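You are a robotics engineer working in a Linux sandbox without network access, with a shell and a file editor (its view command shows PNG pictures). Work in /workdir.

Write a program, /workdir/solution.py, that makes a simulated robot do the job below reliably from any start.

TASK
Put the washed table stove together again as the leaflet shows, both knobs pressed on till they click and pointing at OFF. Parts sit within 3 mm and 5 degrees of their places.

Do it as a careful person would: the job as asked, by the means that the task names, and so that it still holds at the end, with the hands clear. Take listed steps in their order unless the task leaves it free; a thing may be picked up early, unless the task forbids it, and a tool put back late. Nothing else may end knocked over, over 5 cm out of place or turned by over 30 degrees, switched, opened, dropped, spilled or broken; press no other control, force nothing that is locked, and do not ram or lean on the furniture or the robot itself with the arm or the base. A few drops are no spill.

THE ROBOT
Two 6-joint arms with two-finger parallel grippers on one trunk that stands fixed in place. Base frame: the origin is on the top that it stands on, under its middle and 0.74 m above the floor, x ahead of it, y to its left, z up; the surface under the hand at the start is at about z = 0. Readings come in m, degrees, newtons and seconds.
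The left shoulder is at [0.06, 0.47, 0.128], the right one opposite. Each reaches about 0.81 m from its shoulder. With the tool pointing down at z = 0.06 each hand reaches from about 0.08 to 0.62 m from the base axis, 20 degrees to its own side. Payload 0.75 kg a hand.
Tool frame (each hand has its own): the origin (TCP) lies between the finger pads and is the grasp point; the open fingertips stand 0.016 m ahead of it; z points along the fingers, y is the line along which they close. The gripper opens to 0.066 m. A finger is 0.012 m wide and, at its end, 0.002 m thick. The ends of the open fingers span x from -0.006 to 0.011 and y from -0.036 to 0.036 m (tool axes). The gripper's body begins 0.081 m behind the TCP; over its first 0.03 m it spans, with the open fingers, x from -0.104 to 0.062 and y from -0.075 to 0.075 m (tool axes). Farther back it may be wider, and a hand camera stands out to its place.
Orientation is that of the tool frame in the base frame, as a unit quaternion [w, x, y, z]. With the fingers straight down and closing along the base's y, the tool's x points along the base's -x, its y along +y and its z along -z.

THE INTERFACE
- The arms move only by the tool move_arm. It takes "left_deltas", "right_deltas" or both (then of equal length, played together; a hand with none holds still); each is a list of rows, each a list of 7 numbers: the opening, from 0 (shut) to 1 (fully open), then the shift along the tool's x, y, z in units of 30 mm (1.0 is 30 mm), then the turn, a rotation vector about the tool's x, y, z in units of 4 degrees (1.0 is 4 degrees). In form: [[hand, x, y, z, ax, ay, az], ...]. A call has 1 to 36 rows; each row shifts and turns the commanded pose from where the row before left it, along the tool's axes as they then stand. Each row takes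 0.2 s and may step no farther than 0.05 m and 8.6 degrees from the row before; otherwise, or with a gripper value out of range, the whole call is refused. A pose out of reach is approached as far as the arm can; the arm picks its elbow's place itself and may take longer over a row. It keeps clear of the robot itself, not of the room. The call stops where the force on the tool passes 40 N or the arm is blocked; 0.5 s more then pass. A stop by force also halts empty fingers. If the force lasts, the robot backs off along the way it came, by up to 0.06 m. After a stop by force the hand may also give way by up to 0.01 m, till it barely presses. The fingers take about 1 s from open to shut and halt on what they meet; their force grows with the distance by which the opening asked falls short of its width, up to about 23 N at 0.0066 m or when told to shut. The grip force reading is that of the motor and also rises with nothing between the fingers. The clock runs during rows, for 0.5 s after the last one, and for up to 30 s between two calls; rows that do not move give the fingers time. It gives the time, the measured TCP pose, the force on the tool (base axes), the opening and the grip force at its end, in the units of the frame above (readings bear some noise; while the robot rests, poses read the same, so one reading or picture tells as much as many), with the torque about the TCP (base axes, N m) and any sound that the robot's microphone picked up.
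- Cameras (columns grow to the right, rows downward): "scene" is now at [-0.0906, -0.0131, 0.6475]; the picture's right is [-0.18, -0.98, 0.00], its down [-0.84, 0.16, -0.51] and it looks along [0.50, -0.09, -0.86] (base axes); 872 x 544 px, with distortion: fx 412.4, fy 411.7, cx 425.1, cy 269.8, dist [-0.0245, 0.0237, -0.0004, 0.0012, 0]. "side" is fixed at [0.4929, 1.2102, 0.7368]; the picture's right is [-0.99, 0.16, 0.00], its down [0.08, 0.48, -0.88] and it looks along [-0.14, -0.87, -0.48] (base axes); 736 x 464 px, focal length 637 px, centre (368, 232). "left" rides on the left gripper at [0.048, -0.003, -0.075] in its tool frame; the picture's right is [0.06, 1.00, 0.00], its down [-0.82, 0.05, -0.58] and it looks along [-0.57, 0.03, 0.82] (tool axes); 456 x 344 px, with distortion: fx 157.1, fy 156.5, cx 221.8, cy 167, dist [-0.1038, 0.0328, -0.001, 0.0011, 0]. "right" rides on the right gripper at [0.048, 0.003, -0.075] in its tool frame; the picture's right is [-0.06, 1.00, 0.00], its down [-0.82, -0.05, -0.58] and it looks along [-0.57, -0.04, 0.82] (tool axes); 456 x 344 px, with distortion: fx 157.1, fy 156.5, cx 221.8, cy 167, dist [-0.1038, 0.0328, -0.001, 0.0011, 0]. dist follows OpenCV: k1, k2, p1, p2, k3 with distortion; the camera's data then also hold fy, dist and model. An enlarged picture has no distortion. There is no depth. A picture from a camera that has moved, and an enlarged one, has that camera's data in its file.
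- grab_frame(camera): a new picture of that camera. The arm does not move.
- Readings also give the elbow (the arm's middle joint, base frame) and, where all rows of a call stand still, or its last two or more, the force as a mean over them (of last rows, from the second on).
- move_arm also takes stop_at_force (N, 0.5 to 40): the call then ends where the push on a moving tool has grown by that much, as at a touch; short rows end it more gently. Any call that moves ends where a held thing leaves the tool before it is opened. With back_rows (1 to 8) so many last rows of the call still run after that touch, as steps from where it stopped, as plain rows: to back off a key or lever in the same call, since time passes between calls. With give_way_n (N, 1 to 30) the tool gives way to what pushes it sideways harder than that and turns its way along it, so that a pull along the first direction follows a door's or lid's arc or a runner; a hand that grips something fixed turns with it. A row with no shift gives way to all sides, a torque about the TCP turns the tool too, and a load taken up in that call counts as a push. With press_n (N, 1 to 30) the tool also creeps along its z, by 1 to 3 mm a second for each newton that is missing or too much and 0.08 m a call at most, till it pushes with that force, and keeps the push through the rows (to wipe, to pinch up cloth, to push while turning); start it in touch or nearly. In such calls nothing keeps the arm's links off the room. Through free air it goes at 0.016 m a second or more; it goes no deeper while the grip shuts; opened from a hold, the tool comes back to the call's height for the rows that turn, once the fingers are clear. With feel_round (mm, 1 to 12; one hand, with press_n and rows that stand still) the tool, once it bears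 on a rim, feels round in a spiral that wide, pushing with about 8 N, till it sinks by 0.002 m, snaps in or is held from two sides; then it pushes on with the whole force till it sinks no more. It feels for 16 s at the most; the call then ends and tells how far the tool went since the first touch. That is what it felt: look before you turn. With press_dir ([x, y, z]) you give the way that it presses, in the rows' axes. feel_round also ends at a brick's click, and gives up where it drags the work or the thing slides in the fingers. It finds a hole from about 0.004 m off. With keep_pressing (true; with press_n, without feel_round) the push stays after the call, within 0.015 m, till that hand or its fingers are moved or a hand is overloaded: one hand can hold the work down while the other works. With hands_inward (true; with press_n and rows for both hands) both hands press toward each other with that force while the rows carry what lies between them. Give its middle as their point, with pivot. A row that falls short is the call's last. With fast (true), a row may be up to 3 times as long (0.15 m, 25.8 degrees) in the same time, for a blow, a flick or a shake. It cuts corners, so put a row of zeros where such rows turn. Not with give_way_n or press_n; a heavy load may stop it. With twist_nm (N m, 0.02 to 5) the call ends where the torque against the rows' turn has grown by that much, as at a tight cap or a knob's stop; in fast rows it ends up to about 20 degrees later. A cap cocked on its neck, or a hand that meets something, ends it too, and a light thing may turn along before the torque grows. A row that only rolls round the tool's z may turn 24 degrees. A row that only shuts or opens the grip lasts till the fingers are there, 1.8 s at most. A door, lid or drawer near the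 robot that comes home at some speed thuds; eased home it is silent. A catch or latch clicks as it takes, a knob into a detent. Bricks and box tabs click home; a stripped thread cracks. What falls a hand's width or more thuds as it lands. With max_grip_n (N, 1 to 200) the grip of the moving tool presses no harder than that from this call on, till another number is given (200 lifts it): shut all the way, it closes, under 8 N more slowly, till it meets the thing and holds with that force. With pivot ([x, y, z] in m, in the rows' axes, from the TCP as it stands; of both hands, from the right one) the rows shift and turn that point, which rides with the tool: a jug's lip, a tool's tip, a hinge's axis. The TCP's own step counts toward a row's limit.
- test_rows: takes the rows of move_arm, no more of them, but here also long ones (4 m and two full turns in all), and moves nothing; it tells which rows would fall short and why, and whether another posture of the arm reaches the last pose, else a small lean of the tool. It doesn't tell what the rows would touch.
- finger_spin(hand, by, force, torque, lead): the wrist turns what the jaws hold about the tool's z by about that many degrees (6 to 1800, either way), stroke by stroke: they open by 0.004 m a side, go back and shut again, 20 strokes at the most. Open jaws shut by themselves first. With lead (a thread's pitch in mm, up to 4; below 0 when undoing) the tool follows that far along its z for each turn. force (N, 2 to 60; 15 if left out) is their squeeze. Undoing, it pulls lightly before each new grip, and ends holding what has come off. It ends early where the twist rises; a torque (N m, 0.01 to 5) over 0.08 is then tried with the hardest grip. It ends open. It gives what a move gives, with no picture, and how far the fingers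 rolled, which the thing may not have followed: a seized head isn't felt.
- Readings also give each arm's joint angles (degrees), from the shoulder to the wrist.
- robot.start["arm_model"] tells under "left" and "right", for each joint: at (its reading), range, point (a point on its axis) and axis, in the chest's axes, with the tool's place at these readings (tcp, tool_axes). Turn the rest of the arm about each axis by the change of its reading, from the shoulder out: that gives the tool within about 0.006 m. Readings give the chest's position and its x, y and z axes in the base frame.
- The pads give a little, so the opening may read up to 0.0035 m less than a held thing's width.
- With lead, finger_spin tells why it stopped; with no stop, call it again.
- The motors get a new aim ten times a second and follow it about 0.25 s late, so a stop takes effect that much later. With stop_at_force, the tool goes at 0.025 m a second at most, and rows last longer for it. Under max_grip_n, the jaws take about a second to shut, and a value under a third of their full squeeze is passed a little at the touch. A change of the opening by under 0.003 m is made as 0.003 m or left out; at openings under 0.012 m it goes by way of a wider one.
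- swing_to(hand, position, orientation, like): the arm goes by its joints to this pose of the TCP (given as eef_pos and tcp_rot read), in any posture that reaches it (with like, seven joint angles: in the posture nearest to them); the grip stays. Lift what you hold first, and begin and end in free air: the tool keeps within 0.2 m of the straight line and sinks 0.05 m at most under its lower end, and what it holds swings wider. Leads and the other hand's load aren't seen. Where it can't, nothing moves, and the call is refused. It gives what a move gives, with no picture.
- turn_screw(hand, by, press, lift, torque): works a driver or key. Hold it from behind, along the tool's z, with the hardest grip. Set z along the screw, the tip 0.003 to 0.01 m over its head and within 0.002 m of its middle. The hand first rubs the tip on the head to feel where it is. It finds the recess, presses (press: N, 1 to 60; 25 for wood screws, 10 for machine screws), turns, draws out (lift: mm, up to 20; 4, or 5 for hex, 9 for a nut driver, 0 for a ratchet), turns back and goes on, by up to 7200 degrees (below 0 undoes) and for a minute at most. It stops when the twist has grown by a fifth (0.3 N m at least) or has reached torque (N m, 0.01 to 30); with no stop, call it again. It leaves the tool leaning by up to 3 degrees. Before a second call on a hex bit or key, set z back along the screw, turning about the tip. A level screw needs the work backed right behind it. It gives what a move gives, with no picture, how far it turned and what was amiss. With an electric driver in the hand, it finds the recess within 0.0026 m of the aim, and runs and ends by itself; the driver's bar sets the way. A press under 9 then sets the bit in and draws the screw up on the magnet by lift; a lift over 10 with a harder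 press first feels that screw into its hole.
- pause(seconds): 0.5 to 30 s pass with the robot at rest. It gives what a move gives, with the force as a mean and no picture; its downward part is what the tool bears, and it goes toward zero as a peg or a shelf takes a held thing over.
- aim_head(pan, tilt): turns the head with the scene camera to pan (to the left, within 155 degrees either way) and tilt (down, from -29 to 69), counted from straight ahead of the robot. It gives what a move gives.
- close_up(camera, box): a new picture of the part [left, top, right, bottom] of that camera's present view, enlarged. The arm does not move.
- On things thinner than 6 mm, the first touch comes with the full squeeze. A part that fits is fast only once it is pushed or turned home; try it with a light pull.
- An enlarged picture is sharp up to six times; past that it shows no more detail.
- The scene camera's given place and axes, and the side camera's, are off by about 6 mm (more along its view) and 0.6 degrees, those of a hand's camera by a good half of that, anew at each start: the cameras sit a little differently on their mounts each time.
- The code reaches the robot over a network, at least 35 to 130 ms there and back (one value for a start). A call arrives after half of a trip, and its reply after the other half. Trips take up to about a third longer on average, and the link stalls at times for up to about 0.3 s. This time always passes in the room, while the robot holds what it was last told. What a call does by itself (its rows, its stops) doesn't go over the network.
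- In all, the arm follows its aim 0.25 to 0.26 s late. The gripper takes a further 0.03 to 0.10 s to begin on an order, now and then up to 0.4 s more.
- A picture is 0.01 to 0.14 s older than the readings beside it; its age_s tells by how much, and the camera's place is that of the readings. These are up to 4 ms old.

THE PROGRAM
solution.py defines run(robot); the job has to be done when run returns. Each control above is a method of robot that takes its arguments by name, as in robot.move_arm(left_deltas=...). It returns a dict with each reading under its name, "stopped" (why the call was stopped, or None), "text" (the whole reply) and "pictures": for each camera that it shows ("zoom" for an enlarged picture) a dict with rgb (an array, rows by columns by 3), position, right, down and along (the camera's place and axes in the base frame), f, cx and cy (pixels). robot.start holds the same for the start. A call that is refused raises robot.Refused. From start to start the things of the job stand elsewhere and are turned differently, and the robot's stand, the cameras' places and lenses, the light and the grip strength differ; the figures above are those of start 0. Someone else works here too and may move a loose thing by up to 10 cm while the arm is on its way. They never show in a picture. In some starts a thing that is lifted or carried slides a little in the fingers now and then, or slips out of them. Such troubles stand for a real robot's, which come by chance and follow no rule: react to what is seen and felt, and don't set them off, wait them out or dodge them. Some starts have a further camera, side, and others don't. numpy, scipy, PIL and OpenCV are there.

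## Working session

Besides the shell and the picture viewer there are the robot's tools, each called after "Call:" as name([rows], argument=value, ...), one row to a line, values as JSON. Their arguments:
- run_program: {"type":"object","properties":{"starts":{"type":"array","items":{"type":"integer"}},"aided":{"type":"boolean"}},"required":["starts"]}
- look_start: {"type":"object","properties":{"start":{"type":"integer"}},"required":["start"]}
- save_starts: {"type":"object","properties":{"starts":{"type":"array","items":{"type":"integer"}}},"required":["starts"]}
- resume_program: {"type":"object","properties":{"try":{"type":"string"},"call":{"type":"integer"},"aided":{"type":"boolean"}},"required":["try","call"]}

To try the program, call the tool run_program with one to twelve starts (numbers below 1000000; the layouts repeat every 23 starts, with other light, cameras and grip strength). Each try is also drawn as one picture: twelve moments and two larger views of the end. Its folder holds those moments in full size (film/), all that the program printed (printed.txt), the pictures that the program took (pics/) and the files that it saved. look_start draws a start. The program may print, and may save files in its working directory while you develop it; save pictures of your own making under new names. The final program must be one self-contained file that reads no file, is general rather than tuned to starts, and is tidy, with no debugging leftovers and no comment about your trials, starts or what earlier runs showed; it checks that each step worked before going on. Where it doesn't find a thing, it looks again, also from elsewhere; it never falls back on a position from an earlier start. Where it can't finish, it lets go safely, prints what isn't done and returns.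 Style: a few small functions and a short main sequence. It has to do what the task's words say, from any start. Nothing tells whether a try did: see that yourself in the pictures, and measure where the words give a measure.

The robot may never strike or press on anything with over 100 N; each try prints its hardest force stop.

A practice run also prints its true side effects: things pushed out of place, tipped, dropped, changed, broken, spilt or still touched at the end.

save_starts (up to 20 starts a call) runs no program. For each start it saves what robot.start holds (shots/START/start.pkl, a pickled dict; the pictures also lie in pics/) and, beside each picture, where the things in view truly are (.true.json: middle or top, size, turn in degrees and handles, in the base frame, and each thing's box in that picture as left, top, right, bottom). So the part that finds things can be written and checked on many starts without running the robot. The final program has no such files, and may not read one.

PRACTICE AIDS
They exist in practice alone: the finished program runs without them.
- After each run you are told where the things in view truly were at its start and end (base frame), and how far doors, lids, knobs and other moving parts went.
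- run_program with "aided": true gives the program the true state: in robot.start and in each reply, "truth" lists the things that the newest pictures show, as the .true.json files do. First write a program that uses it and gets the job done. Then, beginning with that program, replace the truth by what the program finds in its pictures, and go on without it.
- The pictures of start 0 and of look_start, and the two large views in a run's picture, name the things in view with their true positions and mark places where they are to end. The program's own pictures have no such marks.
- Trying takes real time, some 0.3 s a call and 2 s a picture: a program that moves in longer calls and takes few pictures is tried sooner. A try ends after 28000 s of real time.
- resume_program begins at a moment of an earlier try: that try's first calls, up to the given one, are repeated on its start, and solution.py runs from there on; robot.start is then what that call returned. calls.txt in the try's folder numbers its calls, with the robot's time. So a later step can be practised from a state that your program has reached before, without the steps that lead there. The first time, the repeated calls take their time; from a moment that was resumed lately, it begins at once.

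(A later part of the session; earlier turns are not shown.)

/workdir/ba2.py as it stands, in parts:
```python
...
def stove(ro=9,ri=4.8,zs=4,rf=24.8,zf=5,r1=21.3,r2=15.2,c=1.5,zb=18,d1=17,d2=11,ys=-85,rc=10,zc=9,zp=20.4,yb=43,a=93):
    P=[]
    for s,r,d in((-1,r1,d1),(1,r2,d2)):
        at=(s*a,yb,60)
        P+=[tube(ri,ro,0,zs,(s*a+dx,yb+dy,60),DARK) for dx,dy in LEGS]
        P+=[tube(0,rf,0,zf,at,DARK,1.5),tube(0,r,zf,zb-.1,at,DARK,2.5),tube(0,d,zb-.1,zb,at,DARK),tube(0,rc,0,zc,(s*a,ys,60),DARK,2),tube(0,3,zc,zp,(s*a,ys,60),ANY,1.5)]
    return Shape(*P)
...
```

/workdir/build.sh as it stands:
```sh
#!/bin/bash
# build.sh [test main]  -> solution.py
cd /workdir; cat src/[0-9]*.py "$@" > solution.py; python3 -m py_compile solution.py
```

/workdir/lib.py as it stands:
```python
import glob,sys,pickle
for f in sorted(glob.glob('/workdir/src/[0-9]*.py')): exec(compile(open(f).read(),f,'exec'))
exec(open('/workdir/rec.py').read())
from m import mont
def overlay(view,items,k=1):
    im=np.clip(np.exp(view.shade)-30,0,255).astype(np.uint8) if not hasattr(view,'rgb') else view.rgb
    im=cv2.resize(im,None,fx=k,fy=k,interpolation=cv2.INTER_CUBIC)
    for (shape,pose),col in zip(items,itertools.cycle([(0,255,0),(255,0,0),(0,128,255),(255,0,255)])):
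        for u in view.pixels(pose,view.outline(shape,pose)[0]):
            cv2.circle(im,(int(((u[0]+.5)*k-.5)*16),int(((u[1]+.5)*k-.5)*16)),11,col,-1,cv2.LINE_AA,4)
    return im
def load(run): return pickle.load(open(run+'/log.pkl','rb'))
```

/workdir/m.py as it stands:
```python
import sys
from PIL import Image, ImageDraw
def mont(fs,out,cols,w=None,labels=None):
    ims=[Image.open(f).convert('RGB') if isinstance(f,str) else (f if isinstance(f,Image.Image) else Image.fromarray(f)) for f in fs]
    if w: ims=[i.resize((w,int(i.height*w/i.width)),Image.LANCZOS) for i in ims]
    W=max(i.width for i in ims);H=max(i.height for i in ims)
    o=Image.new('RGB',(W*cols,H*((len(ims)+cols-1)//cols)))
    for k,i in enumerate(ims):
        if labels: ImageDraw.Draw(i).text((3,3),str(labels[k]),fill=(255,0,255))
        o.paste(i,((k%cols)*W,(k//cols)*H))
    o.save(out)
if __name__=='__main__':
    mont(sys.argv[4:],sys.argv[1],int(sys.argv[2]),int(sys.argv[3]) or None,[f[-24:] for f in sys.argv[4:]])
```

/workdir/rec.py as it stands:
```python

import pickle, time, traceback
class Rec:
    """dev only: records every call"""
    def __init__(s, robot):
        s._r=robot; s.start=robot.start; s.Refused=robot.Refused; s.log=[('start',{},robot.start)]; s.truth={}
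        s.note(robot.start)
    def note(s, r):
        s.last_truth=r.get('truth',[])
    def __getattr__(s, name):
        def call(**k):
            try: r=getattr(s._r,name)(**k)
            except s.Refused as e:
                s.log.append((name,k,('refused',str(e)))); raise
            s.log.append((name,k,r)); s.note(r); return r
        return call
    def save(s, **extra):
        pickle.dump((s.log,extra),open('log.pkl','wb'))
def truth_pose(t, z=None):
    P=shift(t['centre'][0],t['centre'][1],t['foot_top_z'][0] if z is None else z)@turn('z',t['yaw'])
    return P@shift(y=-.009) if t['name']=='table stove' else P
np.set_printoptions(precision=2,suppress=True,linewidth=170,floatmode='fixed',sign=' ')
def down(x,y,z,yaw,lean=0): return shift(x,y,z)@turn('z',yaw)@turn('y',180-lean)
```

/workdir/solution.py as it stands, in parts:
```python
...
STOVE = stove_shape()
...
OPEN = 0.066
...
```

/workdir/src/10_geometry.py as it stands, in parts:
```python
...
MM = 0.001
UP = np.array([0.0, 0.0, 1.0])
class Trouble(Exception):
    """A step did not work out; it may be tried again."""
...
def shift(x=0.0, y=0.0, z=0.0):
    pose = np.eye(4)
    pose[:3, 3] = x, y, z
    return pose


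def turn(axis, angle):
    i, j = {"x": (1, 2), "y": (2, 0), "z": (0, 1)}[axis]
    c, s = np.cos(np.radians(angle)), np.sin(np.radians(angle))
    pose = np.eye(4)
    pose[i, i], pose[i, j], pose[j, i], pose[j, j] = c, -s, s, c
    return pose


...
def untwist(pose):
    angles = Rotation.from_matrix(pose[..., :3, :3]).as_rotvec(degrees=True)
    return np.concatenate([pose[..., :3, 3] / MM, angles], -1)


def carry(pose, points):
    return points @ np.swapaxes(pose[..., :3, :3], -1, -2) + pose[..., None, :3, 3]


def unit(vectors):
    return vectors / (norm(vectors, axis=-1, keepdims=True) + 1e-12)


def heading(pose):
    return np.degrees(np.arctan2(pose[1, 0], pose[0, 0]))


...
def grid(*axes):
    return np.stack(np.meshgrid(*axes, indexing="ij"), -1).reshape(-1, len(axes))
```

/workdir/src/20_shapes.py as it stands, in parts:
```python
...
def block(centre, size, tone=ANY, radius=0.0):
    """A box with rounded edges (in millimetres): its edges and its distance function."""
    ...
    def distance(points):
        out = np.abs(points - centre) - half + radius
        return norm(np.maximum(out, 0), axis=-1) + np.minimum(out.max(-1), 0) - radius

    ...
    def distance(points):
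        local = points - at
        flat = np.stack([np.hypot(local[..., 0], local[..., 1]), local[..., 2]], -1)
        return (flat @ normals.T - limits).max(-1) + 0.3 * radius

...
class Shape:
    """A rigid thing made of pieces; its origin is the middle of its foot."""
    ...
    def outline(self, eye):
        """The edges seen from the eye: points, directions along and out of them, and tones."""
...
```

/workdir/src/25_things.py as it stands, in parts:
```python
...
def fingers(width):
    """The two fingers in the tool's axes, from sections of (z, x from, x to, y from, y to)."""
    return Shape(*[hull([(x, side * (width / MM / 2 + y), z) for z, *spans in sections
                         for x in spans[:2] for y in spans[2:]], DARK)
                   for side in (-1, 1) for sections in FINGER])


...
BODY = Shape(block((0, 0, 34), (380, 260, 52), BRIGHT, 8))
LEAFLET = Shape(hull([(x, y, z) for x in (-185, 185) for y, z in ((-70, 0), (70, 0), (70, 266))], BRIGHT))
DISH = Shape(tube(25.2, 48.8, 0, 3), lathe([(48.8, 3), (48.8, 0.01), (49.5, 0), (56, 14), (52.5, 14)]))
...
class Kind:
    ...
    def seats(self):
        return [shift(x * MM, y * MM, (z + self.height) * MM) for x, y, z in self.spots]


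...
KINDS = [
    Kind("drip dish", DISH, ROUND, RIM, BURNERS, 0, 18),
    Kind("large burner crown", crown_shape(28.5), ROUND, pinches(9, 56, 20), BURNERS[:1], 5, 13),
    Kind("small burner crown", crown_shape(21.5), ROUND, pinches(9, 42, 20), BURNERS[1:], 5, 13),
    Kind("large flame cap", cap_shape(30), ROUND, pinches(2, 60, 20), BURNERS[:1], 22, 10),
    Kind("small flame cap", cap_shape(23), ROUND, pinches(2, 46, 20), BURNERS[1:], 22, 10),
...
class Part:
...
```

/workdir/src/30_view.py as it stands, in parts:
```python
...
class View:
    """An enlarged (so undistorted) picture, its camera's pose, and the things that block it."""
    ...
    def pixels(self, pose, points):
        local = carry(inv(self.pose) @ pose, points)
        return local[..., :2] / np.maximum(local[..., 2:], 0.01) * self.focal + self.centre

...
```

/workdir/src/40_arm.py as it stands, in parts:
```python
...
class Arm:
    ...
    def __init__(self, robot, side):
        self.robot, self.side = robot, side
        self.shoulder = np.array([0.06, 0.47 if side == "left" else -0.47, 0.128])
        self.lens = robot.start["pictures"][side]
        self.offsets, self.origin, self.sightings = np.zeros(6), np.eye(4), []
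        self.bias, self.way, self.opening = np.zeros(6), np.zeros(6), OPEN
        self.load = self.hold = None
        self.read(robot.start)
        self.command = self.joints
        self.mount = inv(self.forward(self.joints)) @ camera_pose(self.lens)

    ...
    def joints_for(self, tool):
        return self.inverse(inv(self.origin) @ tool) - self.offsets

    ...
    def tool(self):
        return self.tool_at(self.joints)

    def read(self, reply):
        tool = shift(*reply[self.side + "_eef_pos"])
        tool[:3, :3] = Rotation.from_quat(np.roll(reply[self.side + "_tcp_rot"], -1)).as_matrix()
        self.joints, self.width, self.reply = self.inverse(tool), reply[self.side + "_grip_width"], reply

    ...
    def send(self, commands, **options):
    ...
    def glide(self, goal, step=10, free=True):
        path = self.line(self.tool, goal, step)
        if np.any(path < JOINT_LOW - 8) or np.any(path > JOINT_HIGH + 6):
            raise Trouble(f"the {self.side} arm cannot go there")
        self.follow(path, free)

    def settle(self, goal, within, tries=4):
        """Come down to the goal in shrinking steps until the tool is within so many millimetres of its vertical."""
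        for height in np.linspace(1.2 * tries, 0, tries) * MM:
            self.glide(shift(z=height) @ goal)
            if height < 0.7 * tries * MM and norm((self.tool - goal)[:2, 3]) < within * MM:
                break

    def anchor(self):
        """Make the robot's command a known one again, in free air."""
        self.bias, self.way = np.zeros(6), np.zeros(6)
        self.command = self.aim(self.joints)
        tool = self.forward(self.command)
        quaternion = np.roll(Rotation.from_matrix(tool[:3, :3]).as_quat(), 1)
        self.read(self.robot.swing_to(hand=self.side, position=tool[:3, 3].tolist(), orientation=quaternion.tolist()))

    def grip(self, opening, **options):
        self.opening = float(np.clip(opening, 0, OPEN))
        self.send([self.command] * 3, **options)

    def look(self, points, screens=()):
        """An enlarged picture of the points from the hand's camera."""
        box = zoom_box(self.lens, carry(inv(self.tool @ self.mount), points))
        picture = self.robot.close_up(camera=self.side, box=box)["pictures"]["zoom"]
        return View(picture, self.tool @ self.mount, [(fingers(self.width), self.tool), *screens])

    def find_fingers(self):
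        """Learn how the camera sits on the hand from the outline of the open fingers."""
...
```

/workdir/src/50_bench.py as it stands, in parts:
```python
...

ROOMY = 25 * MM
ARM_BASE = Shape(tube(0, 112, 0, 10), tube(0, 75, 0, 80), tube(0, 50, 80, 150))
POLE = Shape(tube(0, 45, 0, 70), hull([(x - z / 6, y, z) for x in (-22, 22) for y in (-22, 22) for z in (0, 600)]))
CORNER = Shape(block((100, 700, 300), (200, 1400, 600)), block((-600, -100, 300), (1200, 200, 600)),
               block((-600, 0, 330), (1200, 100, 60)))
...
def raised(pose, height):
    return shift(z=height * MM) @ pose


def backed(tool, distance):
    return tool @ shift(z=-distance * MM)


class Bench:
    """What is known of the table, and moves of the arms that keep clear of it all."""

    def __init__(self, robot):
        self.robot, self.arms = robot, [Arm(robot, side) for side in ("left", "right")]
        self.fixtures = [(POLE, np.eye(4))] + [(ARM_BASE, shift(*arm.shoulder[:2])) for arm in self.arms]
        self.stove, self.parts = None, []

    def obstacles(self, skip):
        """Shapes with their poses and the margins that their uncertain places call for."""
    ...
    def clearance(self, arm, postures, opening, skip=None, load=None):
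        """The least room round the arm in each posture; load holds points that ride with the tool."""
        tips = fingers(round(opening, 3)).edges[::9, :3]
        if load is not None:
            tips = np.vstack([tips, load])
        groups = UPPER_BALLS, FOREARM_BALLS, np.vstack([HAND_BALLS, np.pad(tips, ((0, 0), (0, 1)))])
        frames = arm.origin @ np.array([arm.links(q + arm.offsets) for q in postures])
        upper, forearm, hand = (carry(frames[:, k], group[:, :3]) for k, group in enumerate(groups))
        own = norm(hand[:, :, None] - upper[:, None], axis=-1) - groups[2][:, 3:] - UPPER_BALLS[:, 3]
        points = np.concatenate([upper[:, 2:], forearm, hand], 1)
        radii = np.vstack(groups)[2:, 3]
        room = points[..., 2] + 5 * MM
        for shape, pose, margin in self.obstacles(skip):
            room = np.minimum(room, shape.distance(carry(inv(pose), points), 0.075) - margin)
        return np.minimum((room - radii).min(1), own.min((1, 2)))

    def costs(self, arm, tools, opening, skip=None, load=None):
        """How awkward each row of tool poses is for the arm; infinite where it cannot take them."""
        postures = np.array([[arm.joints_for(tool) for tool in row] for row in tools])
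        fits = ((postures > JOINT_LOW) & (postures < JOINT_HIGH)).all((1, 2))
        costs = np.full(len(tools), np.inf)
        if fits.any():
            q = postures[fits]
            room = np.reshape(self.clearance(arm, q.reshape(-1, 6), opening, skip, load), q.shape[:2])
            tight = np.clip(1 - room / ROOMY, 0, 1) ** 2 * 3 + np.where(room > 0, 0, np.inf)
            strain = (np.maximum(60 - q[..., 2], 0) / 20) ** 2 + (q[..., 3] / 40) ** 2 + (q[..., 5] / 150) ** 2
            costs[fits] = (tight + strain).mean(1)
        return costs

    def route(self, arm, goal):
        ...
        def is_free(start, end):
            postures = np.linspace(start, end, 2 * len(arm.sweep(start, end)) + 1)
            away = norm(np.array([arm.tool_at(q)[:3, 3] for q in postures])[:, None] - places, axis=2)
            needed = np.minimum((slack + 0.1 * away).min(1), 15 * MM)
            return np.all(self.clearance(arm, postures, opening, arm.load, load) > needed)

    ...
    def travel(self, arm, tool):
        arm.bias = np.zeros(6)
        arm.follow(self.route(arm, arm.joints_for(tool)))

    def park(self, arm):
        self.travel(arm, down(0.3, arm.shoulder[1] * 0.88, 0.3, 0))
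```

View /workdir/v/a.png

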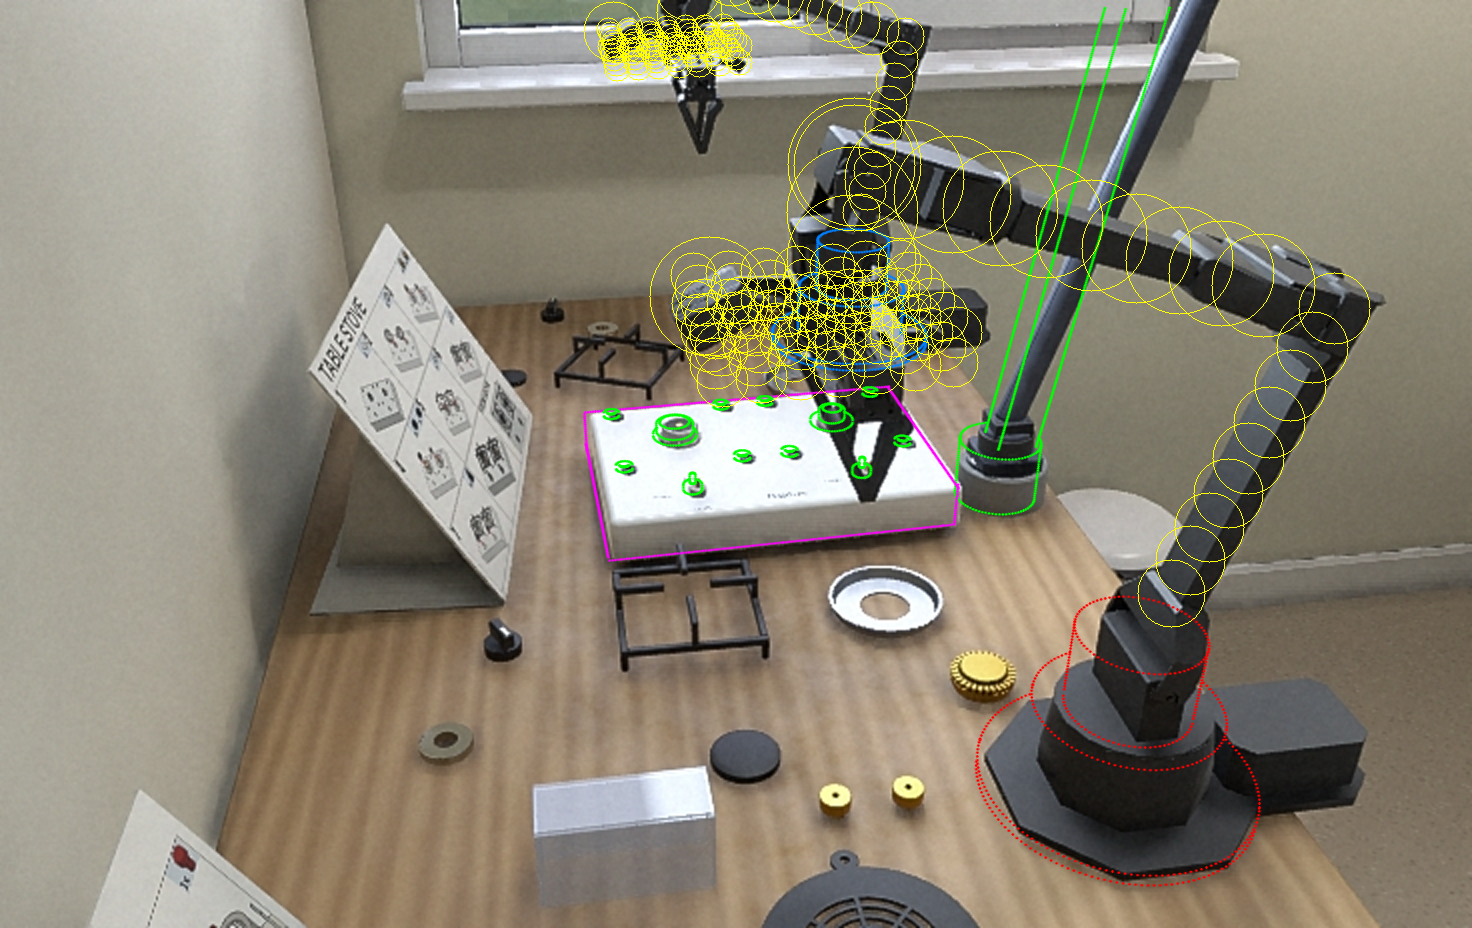

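View /workdir/v/b.png

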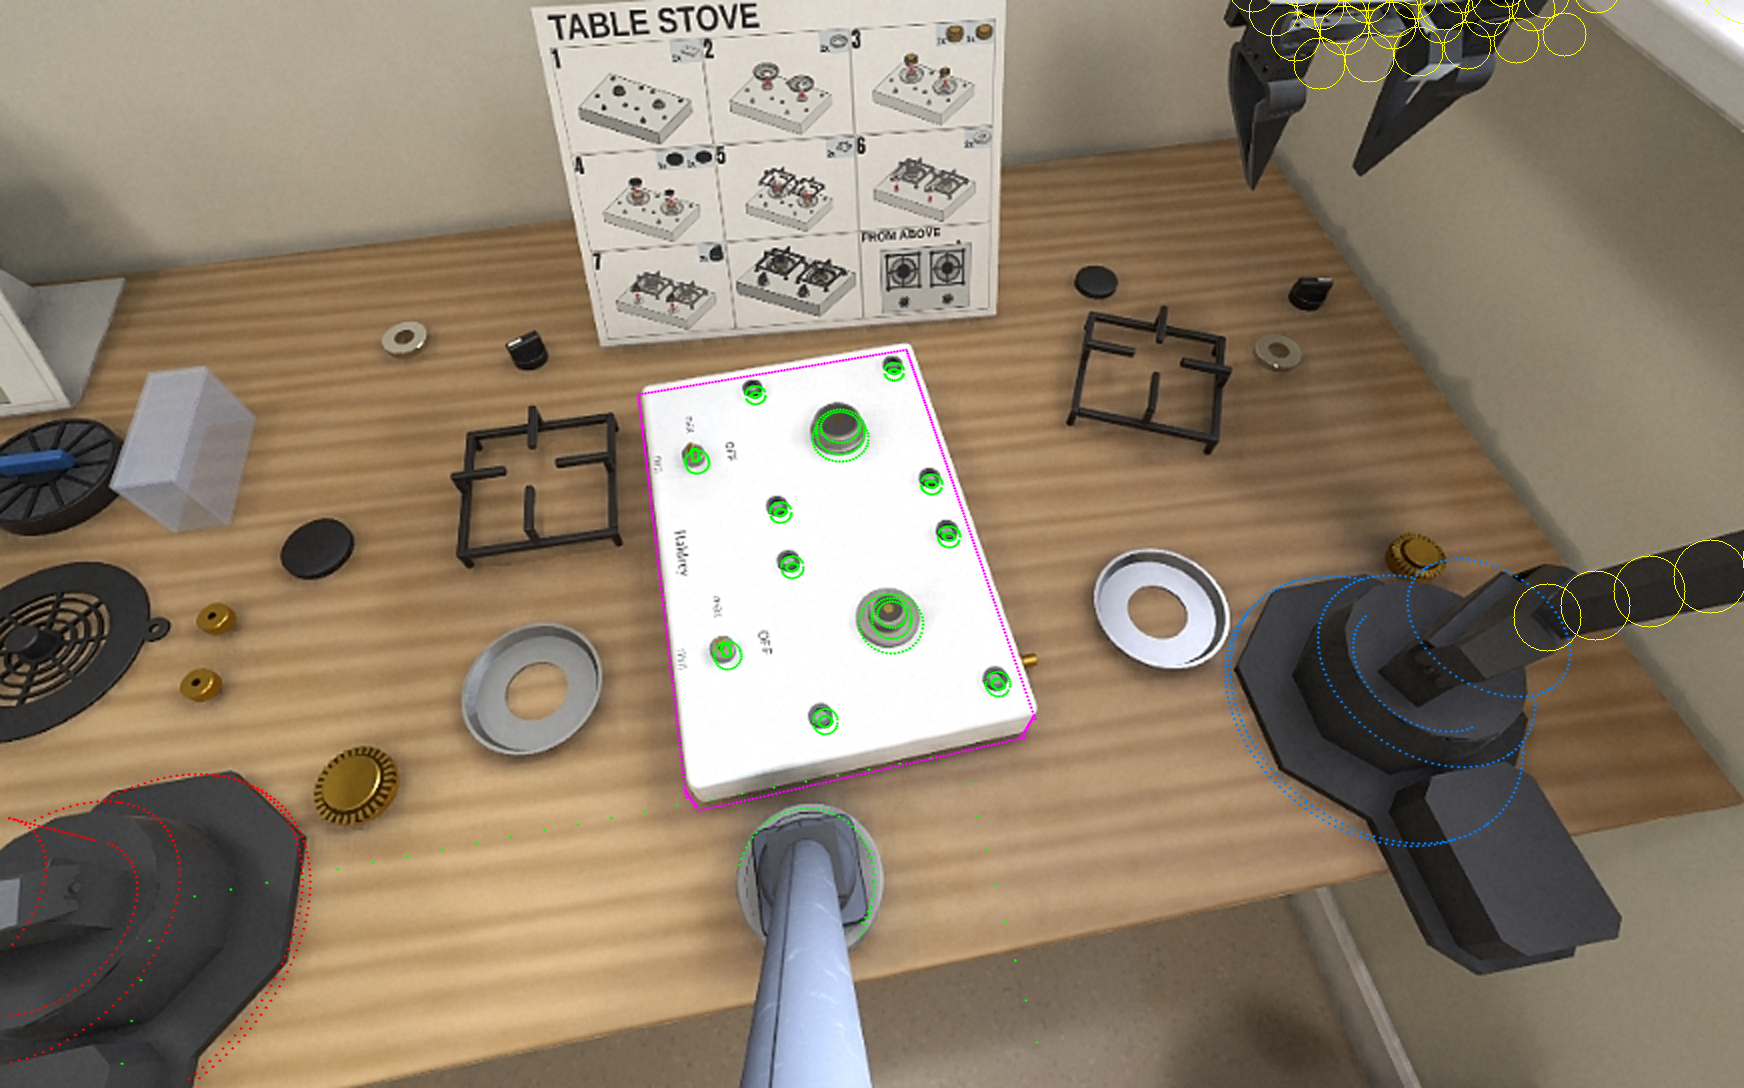

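```bash
cd /workdir; python3 - <<'E'
import re
p='src/50_bench.py'; s=open(p).read()
s=s.replace("(x - z / 6, y, z)","(x - z / 4, y, z)")
s=s.replace('''        """The least room round the arm in each posture; load holds points that ride with the tool."""''','''        """The least room round the arm, and round its fingers with the load's points, in each posture."""''')
s=s.replace('''        return np.minimum((room - radii).min(1), own.min((1, 2)))
''','''        room = room - radii
        return np.column_stack([np.minimum(room[:, radii > 0].min(1), own.min((1, 2))), room[:, radii == 0].min(1)])
''')
s=s.replace('''            room = np.reshape(self.clearance(arm, q.reshape(-1, 6), opening, skip, load), q.shape[:2])
            tight = np.clip(1 - room / ROOMY, 0, 1) ** 2 * 3 + np.where(room > 0, 0, np.inf)
''','''            room = self.clearance(arm, q.reshape(-1, 6), opening, skip, load).reshape(len(q), -1, 2)
            tight = (np.clip(1 - room / ROOMY, 0, 1) ** 2 * [6, 3] + np.where(room > 0, 0, np.inf)).sum(2)
''')
s=s.replace("needed = np.minimum((slack + 0.1 * away).min(1), 15 * MM)","needed = np.minimum((slack + 0.1 * away[..., None]).min(1), 15 * MM)")
s=s.replace('''class Bench:''','''def entry(tool):
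    """The pose from which the tool comes in along its axis, above the low things on the table."""
    return backed(tool, max((CRUISE - tool[2, 3]) / -tool[2, 2] / MM, HOVER))


class Bench:''')
s=s.replace("ROOMY = 25 * MM\n","ROOMY, CRUISE, HOVER = 25 * MM, 0.13, 55\n")
open(p,'w').write(s)
p='src/25_things.py'; s=open(p).read()
s=s.replace("for x in (-185, 185) for y, z in ((-70, 0), (70, 0), (70, 266))","for x in (-210, 210) for y, z in ((-96, 0), (96, 0), (96, 265))")
open(p,'w').write(s)
E
cat > src/60_plan.py <<'E'
# ---------------------------------------------------------------- planning

RELAY_COST = 5


@dataclass
class Move:
    """One arm takes a part with its tool at take (in the part's axes) and puts it down at goal."""
    cost: float
    arm: Arm
    grasp: Grasp
    take: np.ndarray
    goal: np.ndarray
    final: bool = True


def best_turn(bench, arm, part, pose, grasp):
    """The handiest of the like turns of a part at this pose, and its cost."""
    if norm(pose[:2, 3] - arm.shoulder[:2]) > 0.78:
        return np.inf, np.eye(4)
    turns = [turn("z", 360 * k / part.kind.turns) for k in range(part.kind.turns)]
    tools = [pose @ spin @ grasp.tool for spin in turns]
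    rows = [(tool, raised(tool, part.kind.lead + 20), entry(tool)) for tool in tools]
    costs = bench.costs(arm, rows, grasp.opening, part)
    return costs.min(), turns[costs.argmin()]


def direct_move(bench, part, start, goal):
    moves = []
    for arm, grasp in itertools.product(bench.arms, part.kind.grasps):
        first, before = best_turn(bench, arm, part, start, grasp)
        second, after = best_turn(bench, arm, part, goal, grasp) if first < np.inf else (0, before)
        moves.append(Move(grasp.cost + first + second, arm, grasp, before @ grasp.tool, goal @ after @ inv(before)))
    return min(moves, key=lambda move: move.cost)


def free_spots(bench, part, goal):
    """Clear places on the table between the arms, the nearest to the part and its goal first."""
    places = np.pad(grid(np.arange(0.12, 0.56, 0.02), np.arange(-0.3, 0.31, 0.02)), ((0, 0), (0, 1)))
    room = np.min([shape.distance(carry(inv(pose), places + 10 * MM * UP), 0.2)
                   for shape, pose, _ in bench.obstacles(part)], axis=0) - part.kind.shape.reach
    stretch = np.max([norm(places[:, :2] - arm.shoulder[:2], axis=1) for arm in bench.arms], axis=0)
    merit, spots = np.minimum(room, 0.05) * 2 - stretch, []
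    for place in places[np.argsort(-np.where(room > 0.015, merit, -9))[:(room > 0.015).sum()]]:
        if len(spots) < 4 and all(norm(place - spot[:3, 3]) > 0.05 for spot in spots):
            spots.append(shift(*place) @ turn("z", heading(goal)))
    return spots


def plan(bench, part, goal):
    """The next move toward the goal: straight there, or to a spot from where it is within reach."""
    best = direct_move(bench, part, part.pose, goal)
    for spot in free_spots(bench, part, goal) if best.cost > 2 * RELAY_COST else []:
        move = direct_move(bench, part, part.pose, spot)
        move.cost, move.final = move.cost + RELAY_COST + direct_move(bench, part, spot, goal).cost, False
        best = min(best, move, key=lambda move: move.cost)
    return best


E
cat > dev.py <<'E'
import json,glob,time
class R: pass
def true_things(s):
    T={}
    for f in sorted(glob.glob(f'/workdir/shots/{s}/pics/*.true.json')):
        for t in json.load(open(f))['things']: T[(t['name'],tuple(t['centre']))]=t
    return list(T.values())
def fill(b,things):
    names={k.name:k for k in KINDS}; b.parts=[]
    for t in things:
        if t['name']=='table stove': b.stove=truth_pose(t,0)
        elif t['name'] in names: b.parts.append(Part(names[t['name']],truth_pose(t,0)))
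        elif t['name']=='leaflet': b.fixtures.append((LEAFLET,truth_pose(t,0)))
        elif t['name']=='lamp lens':
            b.fixtures.append((Shape(block((0,0,38),(50,130,76))),truth_pose(t,0)))
            b.fixtures.append((CORNER,shift(t['centre'][0]+.3,t['centre'][1]-1.19)))
E
cat > a14.py <<'E'
from lib import *
exec(open('dev.py').read())
for s in map(int,sys.argv[1:]):
    r=R(); r.start=pickle.load(open(f'shots/{s}/start.pkl','rb'))
    b=Bench(r); fill(b,true_things(s)); t0=time.time(); out=[]
    for kind in KINDS:
        parts=[p for p in b.parts if p.kind is kind]; seats=[b.stove@x for x in kind.seats()]
        if len(parts)!=len(seats): out.append('MISSING '+kind.name); continue
        M={(i,j):plan(b,p,g) for i,p in enumerate(parts) for j,g in enumerate(seats)}
        perm=min(itertools.permutations(range(len(parts))),key=lambda pm:sum(M[i,j].cost for i,j in enumerate(pm)))
        for i,j in enumerate(perm):
            m=M[i,j]; out.append(f"{kind.name.split()[-1][:3]}{m.arm.side[0].upper()}{'' if m.final else '*'}{m.cost:.0f}/{25*m.grasp.cost**.5:.0f}")
            parts[i].pose=seats[j]; parts[i].seat=seats[j]
    print(s,round(heading(b.stove)),' '.join(out),round(time.time()-t0),flush=True)
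E
python3 a14.py 0 1 2 3 4 5 6 7 8 9 > /tmp/o1 2>&1 & python3 a14.py 10 11 12 13 14 15 16 17 18 19 > /tmp/o2 2>&1; wait; cat /tmp/o1 /tmp/o2
```

```text
0 -178 disL2/0 disR2/0 croL3/28 croR1/15 capL3/28 capR1/0 staL1/15 staR1/0 bezL1/15 bezR1/0 knoL*7/15 knoLinf/0 6
1 -90 disL2/0 disR2/0 croL0/0 croR0/0 capL2/0 capR1/0 staL1/0 staR0/0 bezL1/0 bezR1/0 knoL2/28 knoR2/15 4
2 -91 disL2/0 disR2/0 croL1/0 croR0/0 capL1/0 capR1/0 staL1/0 staR0/0 bezL1/0 bezR2/15 knoL1/0 knoR1/0 4
3 -87 disL2/0 disR2/0 croL0/0 croR0/0 capL1/15 capR1/0 staL0/0 staR0/0 bezL1/0 bezR1/0 knoL1/0 knoR0/0 4
4 -90 disL2/0 disR2/0 croL1/0 croR0/0 capL1/0 capR1/0 staL1/0 staR0/0 bezL1/0 bezR2/15 knoL0/0 knoR1/0 4
5 -175 disL2/0 disR2/0 croL2/28 croR1/0 capL3/28 capR1/0 staL1/15 staR1/0 bezL1/0 bezR2/28 knoL0/0 knoR0/0 4
6 -179 disR2/0 disR2/0 croR2/28 croR0/0 capL*7/15 capR1/15 staL*6/15 staR0/0 bezL2/15 bezR2/15 knoL1/15 knoR0/0 9
7 -90 disL2/0 disR2/0 croL1/15 croR1/0 capL2/0 capR1/0 staL1/0 staR0/0 bezL1/0 bezR1/0 knoL3/15 knoR2/15 5
8 94 disL2/0 disR2/0 croL3/28 croR2/15 capL2/28 capR1/15 staL0/0 staR0/0 bezL2/0 bezR1/0 knoL1/0 knoR2/15 4
9 -90 disL2/0 disR2/0 croL0/0 croR0/0 capL1/0 capR1/0 staL0/0 staR0/0 bezL2/15 bezR1/0 knoL2/28 knoR2/15 5
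10 -86 disL2/0 disR2/0 croL1/15 croR0/0 capL1/15 capR1/15 staL1/15 staR0/0 bezL1/0 bezR2/15 knoL1/0 knoR1/0 7
11 175 disL2/0 disR2/0 croL*6/0 croR1/15 capL*7/0 capR1/0 staL2/15 staR1/0 bezL2/15 bezR1/0 knoL2/15 knoR1/15 14
12 175 disL2/0 disR2/0 croL3/28 croR0/0 capL2/28 capR1/0 staL1/0 staR0/0 bezL1/15 bezR4/15 knoL1/15 knoR1/15 4
13 -88 disL2/0 disR2/0 croL1/0 croR0/0 capL1/0 capR1/0 staL1/0 staR0/0 bezL1/0 bezR1/0 knoL1/0 knoR1/15 6
14 171 disR2/0 disR2/0 croL*6/0 croR0/0 capL*7/0 capR1/0 staL3/28 staR1/0 bezL1/15 bezR1/0 knoL5/38 knoR3/28 11
15 -90 disL2/0 disR2/0 croL0/0 croR0/0 capL1/0 capR1/0 staL1/0 staR0/0 bezL1/15 bezR1/0 knoL0/0 knoR5/28 4
16 -90 disL2/0 disR2/0 croL2/15 croR1/15 capL1/15 capR2/15 staL1/15 staR0/0 bezL1/15 bezR1/15 knoL0/0 knoR1/15 5
17 -90 disL2/0 disR2/0 croL1/0 croR0/0 capL1/0 capR1/0 staL1/0 staR0/0 bezL1/0 bezR1/0 knoL1/0 knoR2/28 5
18 -88 disL2/0 disR2/0 croL1/15 croR1/0 capL1/15 capR1/15 staL1/15 staR0/0 bezL1/0 bezR1/0 knoL0/0 knoR1/15 5
19 7 disL2/0 disR2/0 croL0/0 croR2/28 capL1/0 capR3/28 staL0/0 staR1/0 bezL2/28 bezR1/0 knoL1/15 knoR1/0 3
```

```bash
cd /workdir; cat > a15.py <<'E'
from lib import *
exec(open('dev.py').read())
r=R(); r.start=pickle.load(open(f'shots/0/start.pkl','rb'))
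b=Bench(r); fill(b,true_things(0))
p=[p for p in b.parts if p.kind is KINDS[-1] and p.pose[1,3]<0][0]; arm=b.arms[1]
print([f[1][:2,3] for f in b.fixtures])
for g in p.kind.grasps:
    out=[]
    for pose in [p.pose]+[b.stove@s for s in p.kind.seats()]:
        tool=pose@g.tool; row=(tool,raised(tool,32),entry(tool)); q=np.array([arm.joints_for(t) for t in row])
        out.append((b.costs(arm,[row],g.opening,p)[0].round(1),q[0].round().astype(int).tolist(),(b.clearance(arm,q,g.opening,p).min(0)*1000).round().astype(int).tolist()))
    print(*[f'{a} {b_} {c}' for a,b_,c in out])
E
python3 a15.py
```

```text
[array([ 0.00,  0.00]), array([ 0.06,  0.47]), array([ 0.06, -0.47]), array([ 0.47,  0.51]), array([ 0.77, -0.68])]
inf [-20, 28, 89, 0, 63, 82] [-72, 10] inf [60, 62, 11, 0, 106, 148] [18, 15] 1.3 [78, 34, 65, 0, 81, 166] [28, 17]
inf [-13, 27, 91, -17, 62, 97] [-35, 20] inf [62, 64, 11, -8, 118, 147] [21, 14] inf [79, 49, 38, -3, 107, 166] [19, 17]
inf [-7, 29, 91, -31, 65, 109] [-6, 21] inf [64, 66, 11, -16, 127, 146] [24, 9] inf [80, 65, 11, -7, 131, 165] [22, 15]
1.9 [-3, 32, 91, -41, 69, 117] [18, 22] inf [66, 68, 11, -22, 133, 143] [26, 8] inf [81, 67, 11, -11, 138, 163] [25, 18]
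inf [-26, 30, 87, 16, 68, 69] [-129, -38] 1.3 [57, 41, 54, 9, 73, 143] [28, 17] 1.3 [76, 23, 84, 5, 58, 162] [28, 17]
inf [-32, 34, 84, 27, 74, 60] [-138, -80] 1.2 [54, 33, 71, 21, 55, 133] [28, 17] 1.3 [74, 17, 98, 13, 39, 154] [28, 17]
inf [-19, 28, 90, 0, 63, -97] [-32, 19] inf [60, 63, 11, 0, 106, -32] [19, 13] 0.2 [78, 35, 63, 0, 82, -14] [28, 17]
inf [-26, 30, 87, 16, 68, -110] [-74, -22] 0.6 [57, 42, 51, 9, 75, -36] [28, 17] 0.1 [76, 24, 82, 5, 59, -18] [28, 17]
inf [-31, 33, 84, 27, 74, -119] [-131, -64] 0.4 [54, 34, 69, 20, 56, -46] [28, 17] 0.2 [75, 17, 96, 13, 40, -25] [28, 17]
inf [-34, 37, 81, 35, 80, -124] [-145, -100] 0.9 [52, 30, 79, 34, 45, -59] [28, 17] 0.5 [73, 14, 105, 26, 27, -39] [28, 17]
1.9 [-12, 28, 91, -17, 62, -82] [10, 19] inf [63, 64, 11, -8, 117, -32] [21, 12] inf [79, 52, 34, -3, 109, -13] [16, 17]
0.8 [-7, 30, 91, -31, 65, -70] [25, 19] inf [65, 67, 11, -16, 126, -34] [24, 6] inf [80, 65, 11, -7, 131, -15] [23, 17]
inf [-20, 27, 90, 0, 63, 172] [-34, -12] inf [60, 62, 11, 0, 106, -122] [18, 17] 0.5 [78, 34, 64, 0, 82, -104] [28, 22]
inf [-19, 37, 73, -2, 84, 174] [-51, -23] inf [56, 64, 11, 13, 113, -122] [20, 10] 0.9 [72, 38, 58, 14, 89, -111] [28, 22]
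inf [-18, 48, 56, -3, 104, 174] [-46, -24] inf [53, 66, 11, 25, 119, -120] [23, 14] 1.7 [68, 43, 53, 26, 96, -114] [27, 22]
inf [-18, 59, 38, -4, 120, 173] [-44, -24] inf [51, 68, 11, 34, 123, -118] [25, 14] inf [65, 48, 48, 34, 102, -115] [16, 22]
inf [-21, 19, 105, 3, 41, 169] [-24, -7] 2.2 [65, 47, 42, -13, 84, -116] [25, 22] 0.6 [84, 32, 69, -15, 77, -95] [24, 22]
inf [-22, 14, 117, 12, 21, 160] [-19, -3] 1.1 [69, 42, 56, -27, 73, -107] [28, 22] inf [89, 32, 73, -29, 76, -85] [-15, 22]
inf [-19, 28, 89, 0, 63, -7] [-40, -16] inf [60, 63, 11, 0, 106, 58] [19, 15] 0.3 [77, 34, 64, 0, 82, 75] [28, 22]
inf [-20, 20, 104, 3, 42, -11] [-34, -11] inf [64, 48, 40, -13, 85, 63] [23, 22] 0.5 [84, 32, 69, -15, 77, 85] [28, 22]
inf [-21, 15, 115, 12, 22, -19] [-28, -6] 0.9 [69, 42, 54, -27, 74, 72] [28, 22] 0.9 [89, 32, 72, -29, 76, 94] [28, 22]
inf [-22, 13, 123, 47, 9, -55] [-23, -3] 1.2 [72, 40, 62, -38, 68, 81] [28, 22] 2.0 [92, 33, 74, -39, 77, 101] [12, 22]
inf [-19, 39, 71, -2, 85, -6] [-53, -26] inf [55, 64, 11, 13, 113, 58] [21, 9] 0.6 [72, 39, 58, 14, 89, 69] [28, 22]
inf [-18, 50, 53, -3, 105, -6] [-52, -26] inf [52, 66, 11, 24, 119, 59] [23, 13] 1.4 [67, 44, 52, 25, 96, 66] [25, 22]
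```

```bash
cd /workdir; cat > src/60_plan.py <<'E'
# ---------------------------------------------------------------- planning

RELAY_COST = 5


@dataclass
class Move:
    """One arm takes a part with its tool at take (in the part's axes) and puts it down at goal."""
    cost: float
    arm: Arm
    grasp: Grasp
    take: np.ndarray
    goal: np.ndarray
    final: bool


def grasp_costs(bench, part, pose, turns):
    """For each arm and grasp, a row of costs with the part at this pose in so many even turns."""
    table = []
    for arm, grasp in itertools.product(bench.arms, part.kind.grasps):
        tools = [pose @ turn("z", 360 * k / turns) @ grasp.tool for k in range(turns)]
        rows = [(tool, raised(tool, part.kind.lead + 20), entry(tool)) for tool in tools]
        table.append(bench.costs(arm, rows, grasp.opening, part) + grasp.cost / 2)
    return np.array(table)


def best_move(bench, part, starts, ends, goal, extra=0.0):
    totals, step = starts.min(1) + ends.min(1), 360 / part.kind.turns
    best = totals.argmin()
    arm, grasp = list(itertools.product(bench.arms, part.kind.grasps))[best]
    before, after = step * starts[best].argmin(), step * ends[best].argmin()
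    return Move(totals[best] + extra, arm, grasp, turn("z", before) @ grasp.tool,
                goal @ turn("z", after - before), extra == 0)


def free_spots(bench, part):
    """A few clear places on the table that lie within the reach of both arms, if there are such."""
    places = np.pad(grid(np.arange(0.12, 0.56, 0.02), np.arange(-0.4, 0.41, 0.02)), ((0, 0), (0, 1)))
    room = np.min([shape.distance(carry(inv(pose), places + 10 * MM * UP), 0.2)
                   for shape, pose, _ in bench.obstacles(part)], axis=0) - part.kind.shape.reach
    stretch = np.max([norm(places[:, :2] - arm.shoulder[:2], axis=1) for arm in bench.arms], axis=0)
    clear, spots = room > 0.015, []
    for place in places[clear][np.argsort((stretch - 2 * np.minimum(room, 0.05))[clear])]:
        if len(spots) < 5 and all(norm(place - spot[:3, 3]) > 0.06 for spot in spots):
            spots.append(shift(*place))
    return spots


def plan(bench, part, goal):
    """The next move toward the goal: straight there, or to a spot from where it is within reach."""
    turns = part.kind.turns
    starts, ends = (grasp_costs(bench, part, pose, turns) for pose in (part.pose, goal))
    moves = [best_move(bench, part, starts, ends, goal)]
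    for spot in free_spots(bench, part) if moves[0].cost > 1.5 * RELAY_COST else []:
        for k, costs in enumerate(grasp_costs(bench, part, spot, ROUND).reshape(len(starts), turns, -1).T):
            onward = (costs.min(0) + ends.min(1)).min() + RELAY_COST
            moves.append(best_move(bench, part, starts, costs.T, spot @ turn("z", 360 * k / ROUND), onward))
    return min(moves, key=lambda move: move.cost)


E
python3 a14.py 0 6 > /tmp/o1 2>&1 & python3 a14.py 11 14 15 > /tmp/o2 2>&1; wait; cat /tmp/o1 /tmp/o2
```

```text
0 -178 disL2/0 disR2/0 croL3/28 croR1/15 capL3/28 capR1/0 staL1/15 staR1/0 bezL1/15 bezR1/0 knoL1/15 knoR*11/38 21
6 -179 disR2/0 disR2/0 croR2/28 croR0/0 capL*7/15 capR1/15 staL*6/15 staR0/0 bezL2/15 bezR2/15 knoL1/15 knoR0/0 9
11 175 disL2/0 disR2/0 croL*6/0 croR1/15 capL*7/0 capR1/0 staL2/15 staR1/0 bezL2/15 bezR1/0 knoL2/15 knoR1/15 16
14 171 disR2/0 disR2/0 croL*6/0 croR0/0 capL*7/0 capR1/0 staL3/28 staR1/0 bezL1/15 bezR1/0 knoL5/38 knoR3/28 10
15 -90 disL2/0 disR2/0 croL0/0 croR0/0 capL1/0 capR1/0 staL1/0 staR0/0 bezL1/15 bezR1/0 knoL0/0 knoR5/28 6
```

```bash
cd /workdir; cat > src/70_skills.py <<'E'
# ---------------------------------------------------------------- measuring with a hand's camera

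def surround(pose, radius, height):
    angles = np.linspace(0, 2 * np.pi, 12, endpoint=False)
    return carry(pose, np.array([(radius * np.cos(a), radius * np.sin(a), z) for a in angles for z in (0, height)]))


def screens(bench, skip=None):
    return [(BODY, bench.stove)] + [(part.kind.shape, part.pose) for part in bench.parts if part is not skip]


def part_spread(part, side, height, lean):
    """The doubt in a part's pose; a round part's turn does not matter."""
    return side, side, height, lean, lean, 0 if part.kind.turns == ROUND else max(lean, side / 2)


def measure(bench, arm, part, pose, side, height, lean, view=None):
    """The pose of a part that is expected near the given one, or None if it is not there."""
    shape = part.kind.shape
    view = view or arm.look(surround(pose, shape.reach + (2 * side + 3) * MM, shape.high[2]), screens(bench, part))
    match = fit(view, shape, pose, part_spread(part, side, height, lean))
    return match.pose if match.share > 0.45 else None


def measure_stove(bench, view, side, lean):
    view.screens = [screen for screen in view.screens if screen[0] is not BODY]
    match = fit(view, STOVE, bench.stove, (side, side, side / 2, lean, lean, lean))
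    if match.share < 0.3:
        raise Trouble("the stove is not where it was")
    return match.pose


def calibrate(bench, arm):
    """Learn the arm's true pose from a few views of the stove."""
    arm.grip(OPEN)
    arm.find_fingers()
    way = bench.stove[:2, 3] - arm.shoulder[:2]
    bearing = np.degrees(np.arctan2(way[1], way[0]))
    for reach, z, roll, lean in ((0.40, 0.21, 0, 0), (0.48, 0.18, 70, 0), (0.50, 0.19, -50, 15)):
        place = arm.shoulder[:2] + unit(way) * min(reach, norm(way) - 0.02)
        bench.travel(arm, down(*place, z, bearing, lean) @ turn("z", roll))
        view = arm.look(carry(bench.stove, STOVE.edges[::20, :3]))
        doubt = (8, 2.5) if not arm.sightings else (3, 1)
        for _ in range(2):
            view.pose = bench.stove @ inv(measure_stove(bench, view, *doubt)) @ view.pose
            view.screens = [(fingers(arm.width), view.pose @ inv(arm.mount))]
        arm.calibrate(view.pose)


# ---------------------------------------------------------------- picking and placing

def pick(bench, part, move):
    arm = move.arm
    arm.grip(move.grasp.opening)
    bench.travel(arm, entry(part.pose @ move.take))
    for distance, doubt in ((HOVER, (8, 1.5, 1)), (22, (2, 1, 1))):
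        arm.glide(backed(part.pose @ move.take, distance), 15)
        pose = measure(bench, arm, part, part.pose, *doubt)
        if pose is None:
            raise Trouble(f"the {part.kind.name} is not where it was")
        part.pose = pose
    tool = part.pose @ move.take
    for distance in (12, 5, 0):
        arm.glide(backed(tool, distance), 5, free=distance > 0)
    arm.grip(0)
    arm.load, arm.hold, part.seat = part, inv(arm.tool) @ part.pose, None
    arm.glide(raised(arm.tool, part.kind.lead + 20))
    check_hold(bench, arm)
    arm.glide(entry(tool), 20)


def check_hold(bench, arm, view=None):
    part = arm.load
    pose = measure(bench, arm, part, arm.tool @ arm.hold, 2, 2, 3, view)
    if pose is None:
        raise Trouble(f"the {part.kind.name} is not in the fingers")
    part.pose, arm.hold = pose, inv(arm.tool) @ pose


def sight_goal(bench, arm, goal):
    """Measure the load and the stove in one picture; gives the tool's pose that seats the load."""
    part = arm.load
    shape = part.kind.shape
    points = [surround(arm.tool @ arm.hold, shape.reach + 5 * MM, shape.high[2]), surround(goal, 0.085, 0)]
    view = arm.look(np.vstack(points), screens(bench, part))
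    check_hold(bench, arm, view)
    view.screens.append((shape, part.pose))
    return measure_stove(bench, view, 1.5, 0.3) @ inv(bench.stove) @ goal @ inv(arm.hold)


def place(bench, part, move):
    arm, lead = move.arm, part.kind.lead
    tool = move.goal @ inv(arm.hold)
    bench.travel(arm, entry(tool))
    for height in (22, 7):
        arm.glide(raised(tool, lead + height), 12)
        if move.final:
            tool = sight_goal(bench, arm, move.goal)
    arm.settle(raised(tool, lead + 1.5), 0.4)
    arm.glide(raised(tool, 0.3), 2, free=False)
    note('down', untwist(inv(tool) @ arm.tool))
    if part.kind.turns == 1 and move.final:
        press(arm)
    arm.grip(move.grasp.opening)
    arm.load, part.pose = None, move.goal
    arm.glide(backed(arm.tool, HOVER), 8)
    pose = measure(bench, arm, part, part.pose, 2, 3, 3)
    note('rest', None if pose is None else untwist(inv(move.goal) @ pose))
    arm.glide(entry(tool), 20)


def press(arm):
    direction = (inv(arm.tool)[:3, :3] @ -UP).tolist()
    arm.send([arm.command] * 15, press_n=20, press_dir=direction)
    note('press', arm.reply["text"])


E
cat > trace.py <<'E'
# dev only: logging wrappers
import sys
LOG=[]; ROB=[None]
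def note(*a): print(f"[{len(ROB[0].log)-1}]",*a,flush=True)
_fit=fit; _View=View.__init__
def _init(self,picture,*a,**k):
    _View(self,picture,*a,**k); self.rgb=picture['rgb']; self.n=len(ROB[0].log)-1; self.items=[]
View.__init__=_init
def shape_name(shape):
    for k in KINDS:
        if k.shape is shape: return k.name
    return 'stove' if shape is STOVE else 'other'
def draw(view):
    k=2 if view.size[0]<600 else 1
    im=cv2.resize(view.rgb,None,fx=k,fy=k,interpolation=cv2.INTER_CUBIC)
    for px,col in zip(view.items,itertools.cycle([(0,255,0),(255,0,0),(0,128,255),(255,0,255)])):
        for u in px: cv2.circle(im,(int(((u[0]+.5)*k-.5)*16),int(((u[1]+.5)*k-.5)*16)),11,col,-1,cv2.LINE_AA,4)
    cv2.imwrite(f'o{view.n:04d}.jpg',im[...,::-1],[1,88])
def fit(view,shape,pose,spread):
    m=_fit(view,shape,pose,spread)
    view.items.append(view.pixels(m.pose,view.outline(shape,m.pose)[0])); draw(view)
    LOG.append((view.n,shape_name(shape),view.pose.copy(),pose,m.pose,m.share,m.count,spread))
    note('  fit',shape_name(shape),f'{m.share:.2f} {m.count}',untwist(inv(pose)@m.pose),'at',m.pose[:3,3]*1000,f'{heading(m.pose):.1f}')
    return m
def state(b):
    return dict(stove=b.stove,parts=[(KINDS.index(p.kind),p.pose,p.seat) for p in b.parts],
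      arms=[dict({k:getattr(a,k) for k in('offsets','origin','sightings','bias','way','opening','hold','command','mount')},load=None if a.load is None else b.parts.index(a.load)) for a in b.arms])
STATES={}
def checkpoint(b):
    STATES[len(ROB[0].log)-1]=state(b); note('checkpoint')
def truth_all(robot):
    return [t for t in robot.start.get('truth',[])]
E
cat > t4.py <<'E'
exec(open('/workdir/dev.py').read())
def run(robot):
    robot=ROB[0]=Rec(robot)
    try:
        b=Bench(robot); fill(b,robot.start['truth'])
        print([p.kind.name for p in b.parts])
        for arm in b.arms:
            arm.anchor(); b.park(arm); calibrate(b,arm); note(arm.offsets,untwist(arm.origin)); b.park(arm)
        for kind in KINDS:
            checkpoint(b)
            parts=[p for p in b.parts if p.kind is kind]; seats=[b.stove@x for x in kind.seats()]
            parts.sort(key=lambda p:p.pose[1,3]); seats.sort(key=lambda s:s[1,3])
            for p,s in zip(parts,seats):
                m=plan(b,p,s); note('====',kind.name,m.arm.side,m.cost,m.final)
                pick(b,p,m); note('width',m.arm.width); place(b,p,m); p.seat=s
                b.park(m.arm)
    except Exception: traceback.print_exc(file=sys.stdout)
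    finally: robot.save(fits=LOG,states=STATES)
E
sed -i '/^def down/d' rec.py; ./build.sh rec.py trace.py t4.py
```

```text
(no output)
```

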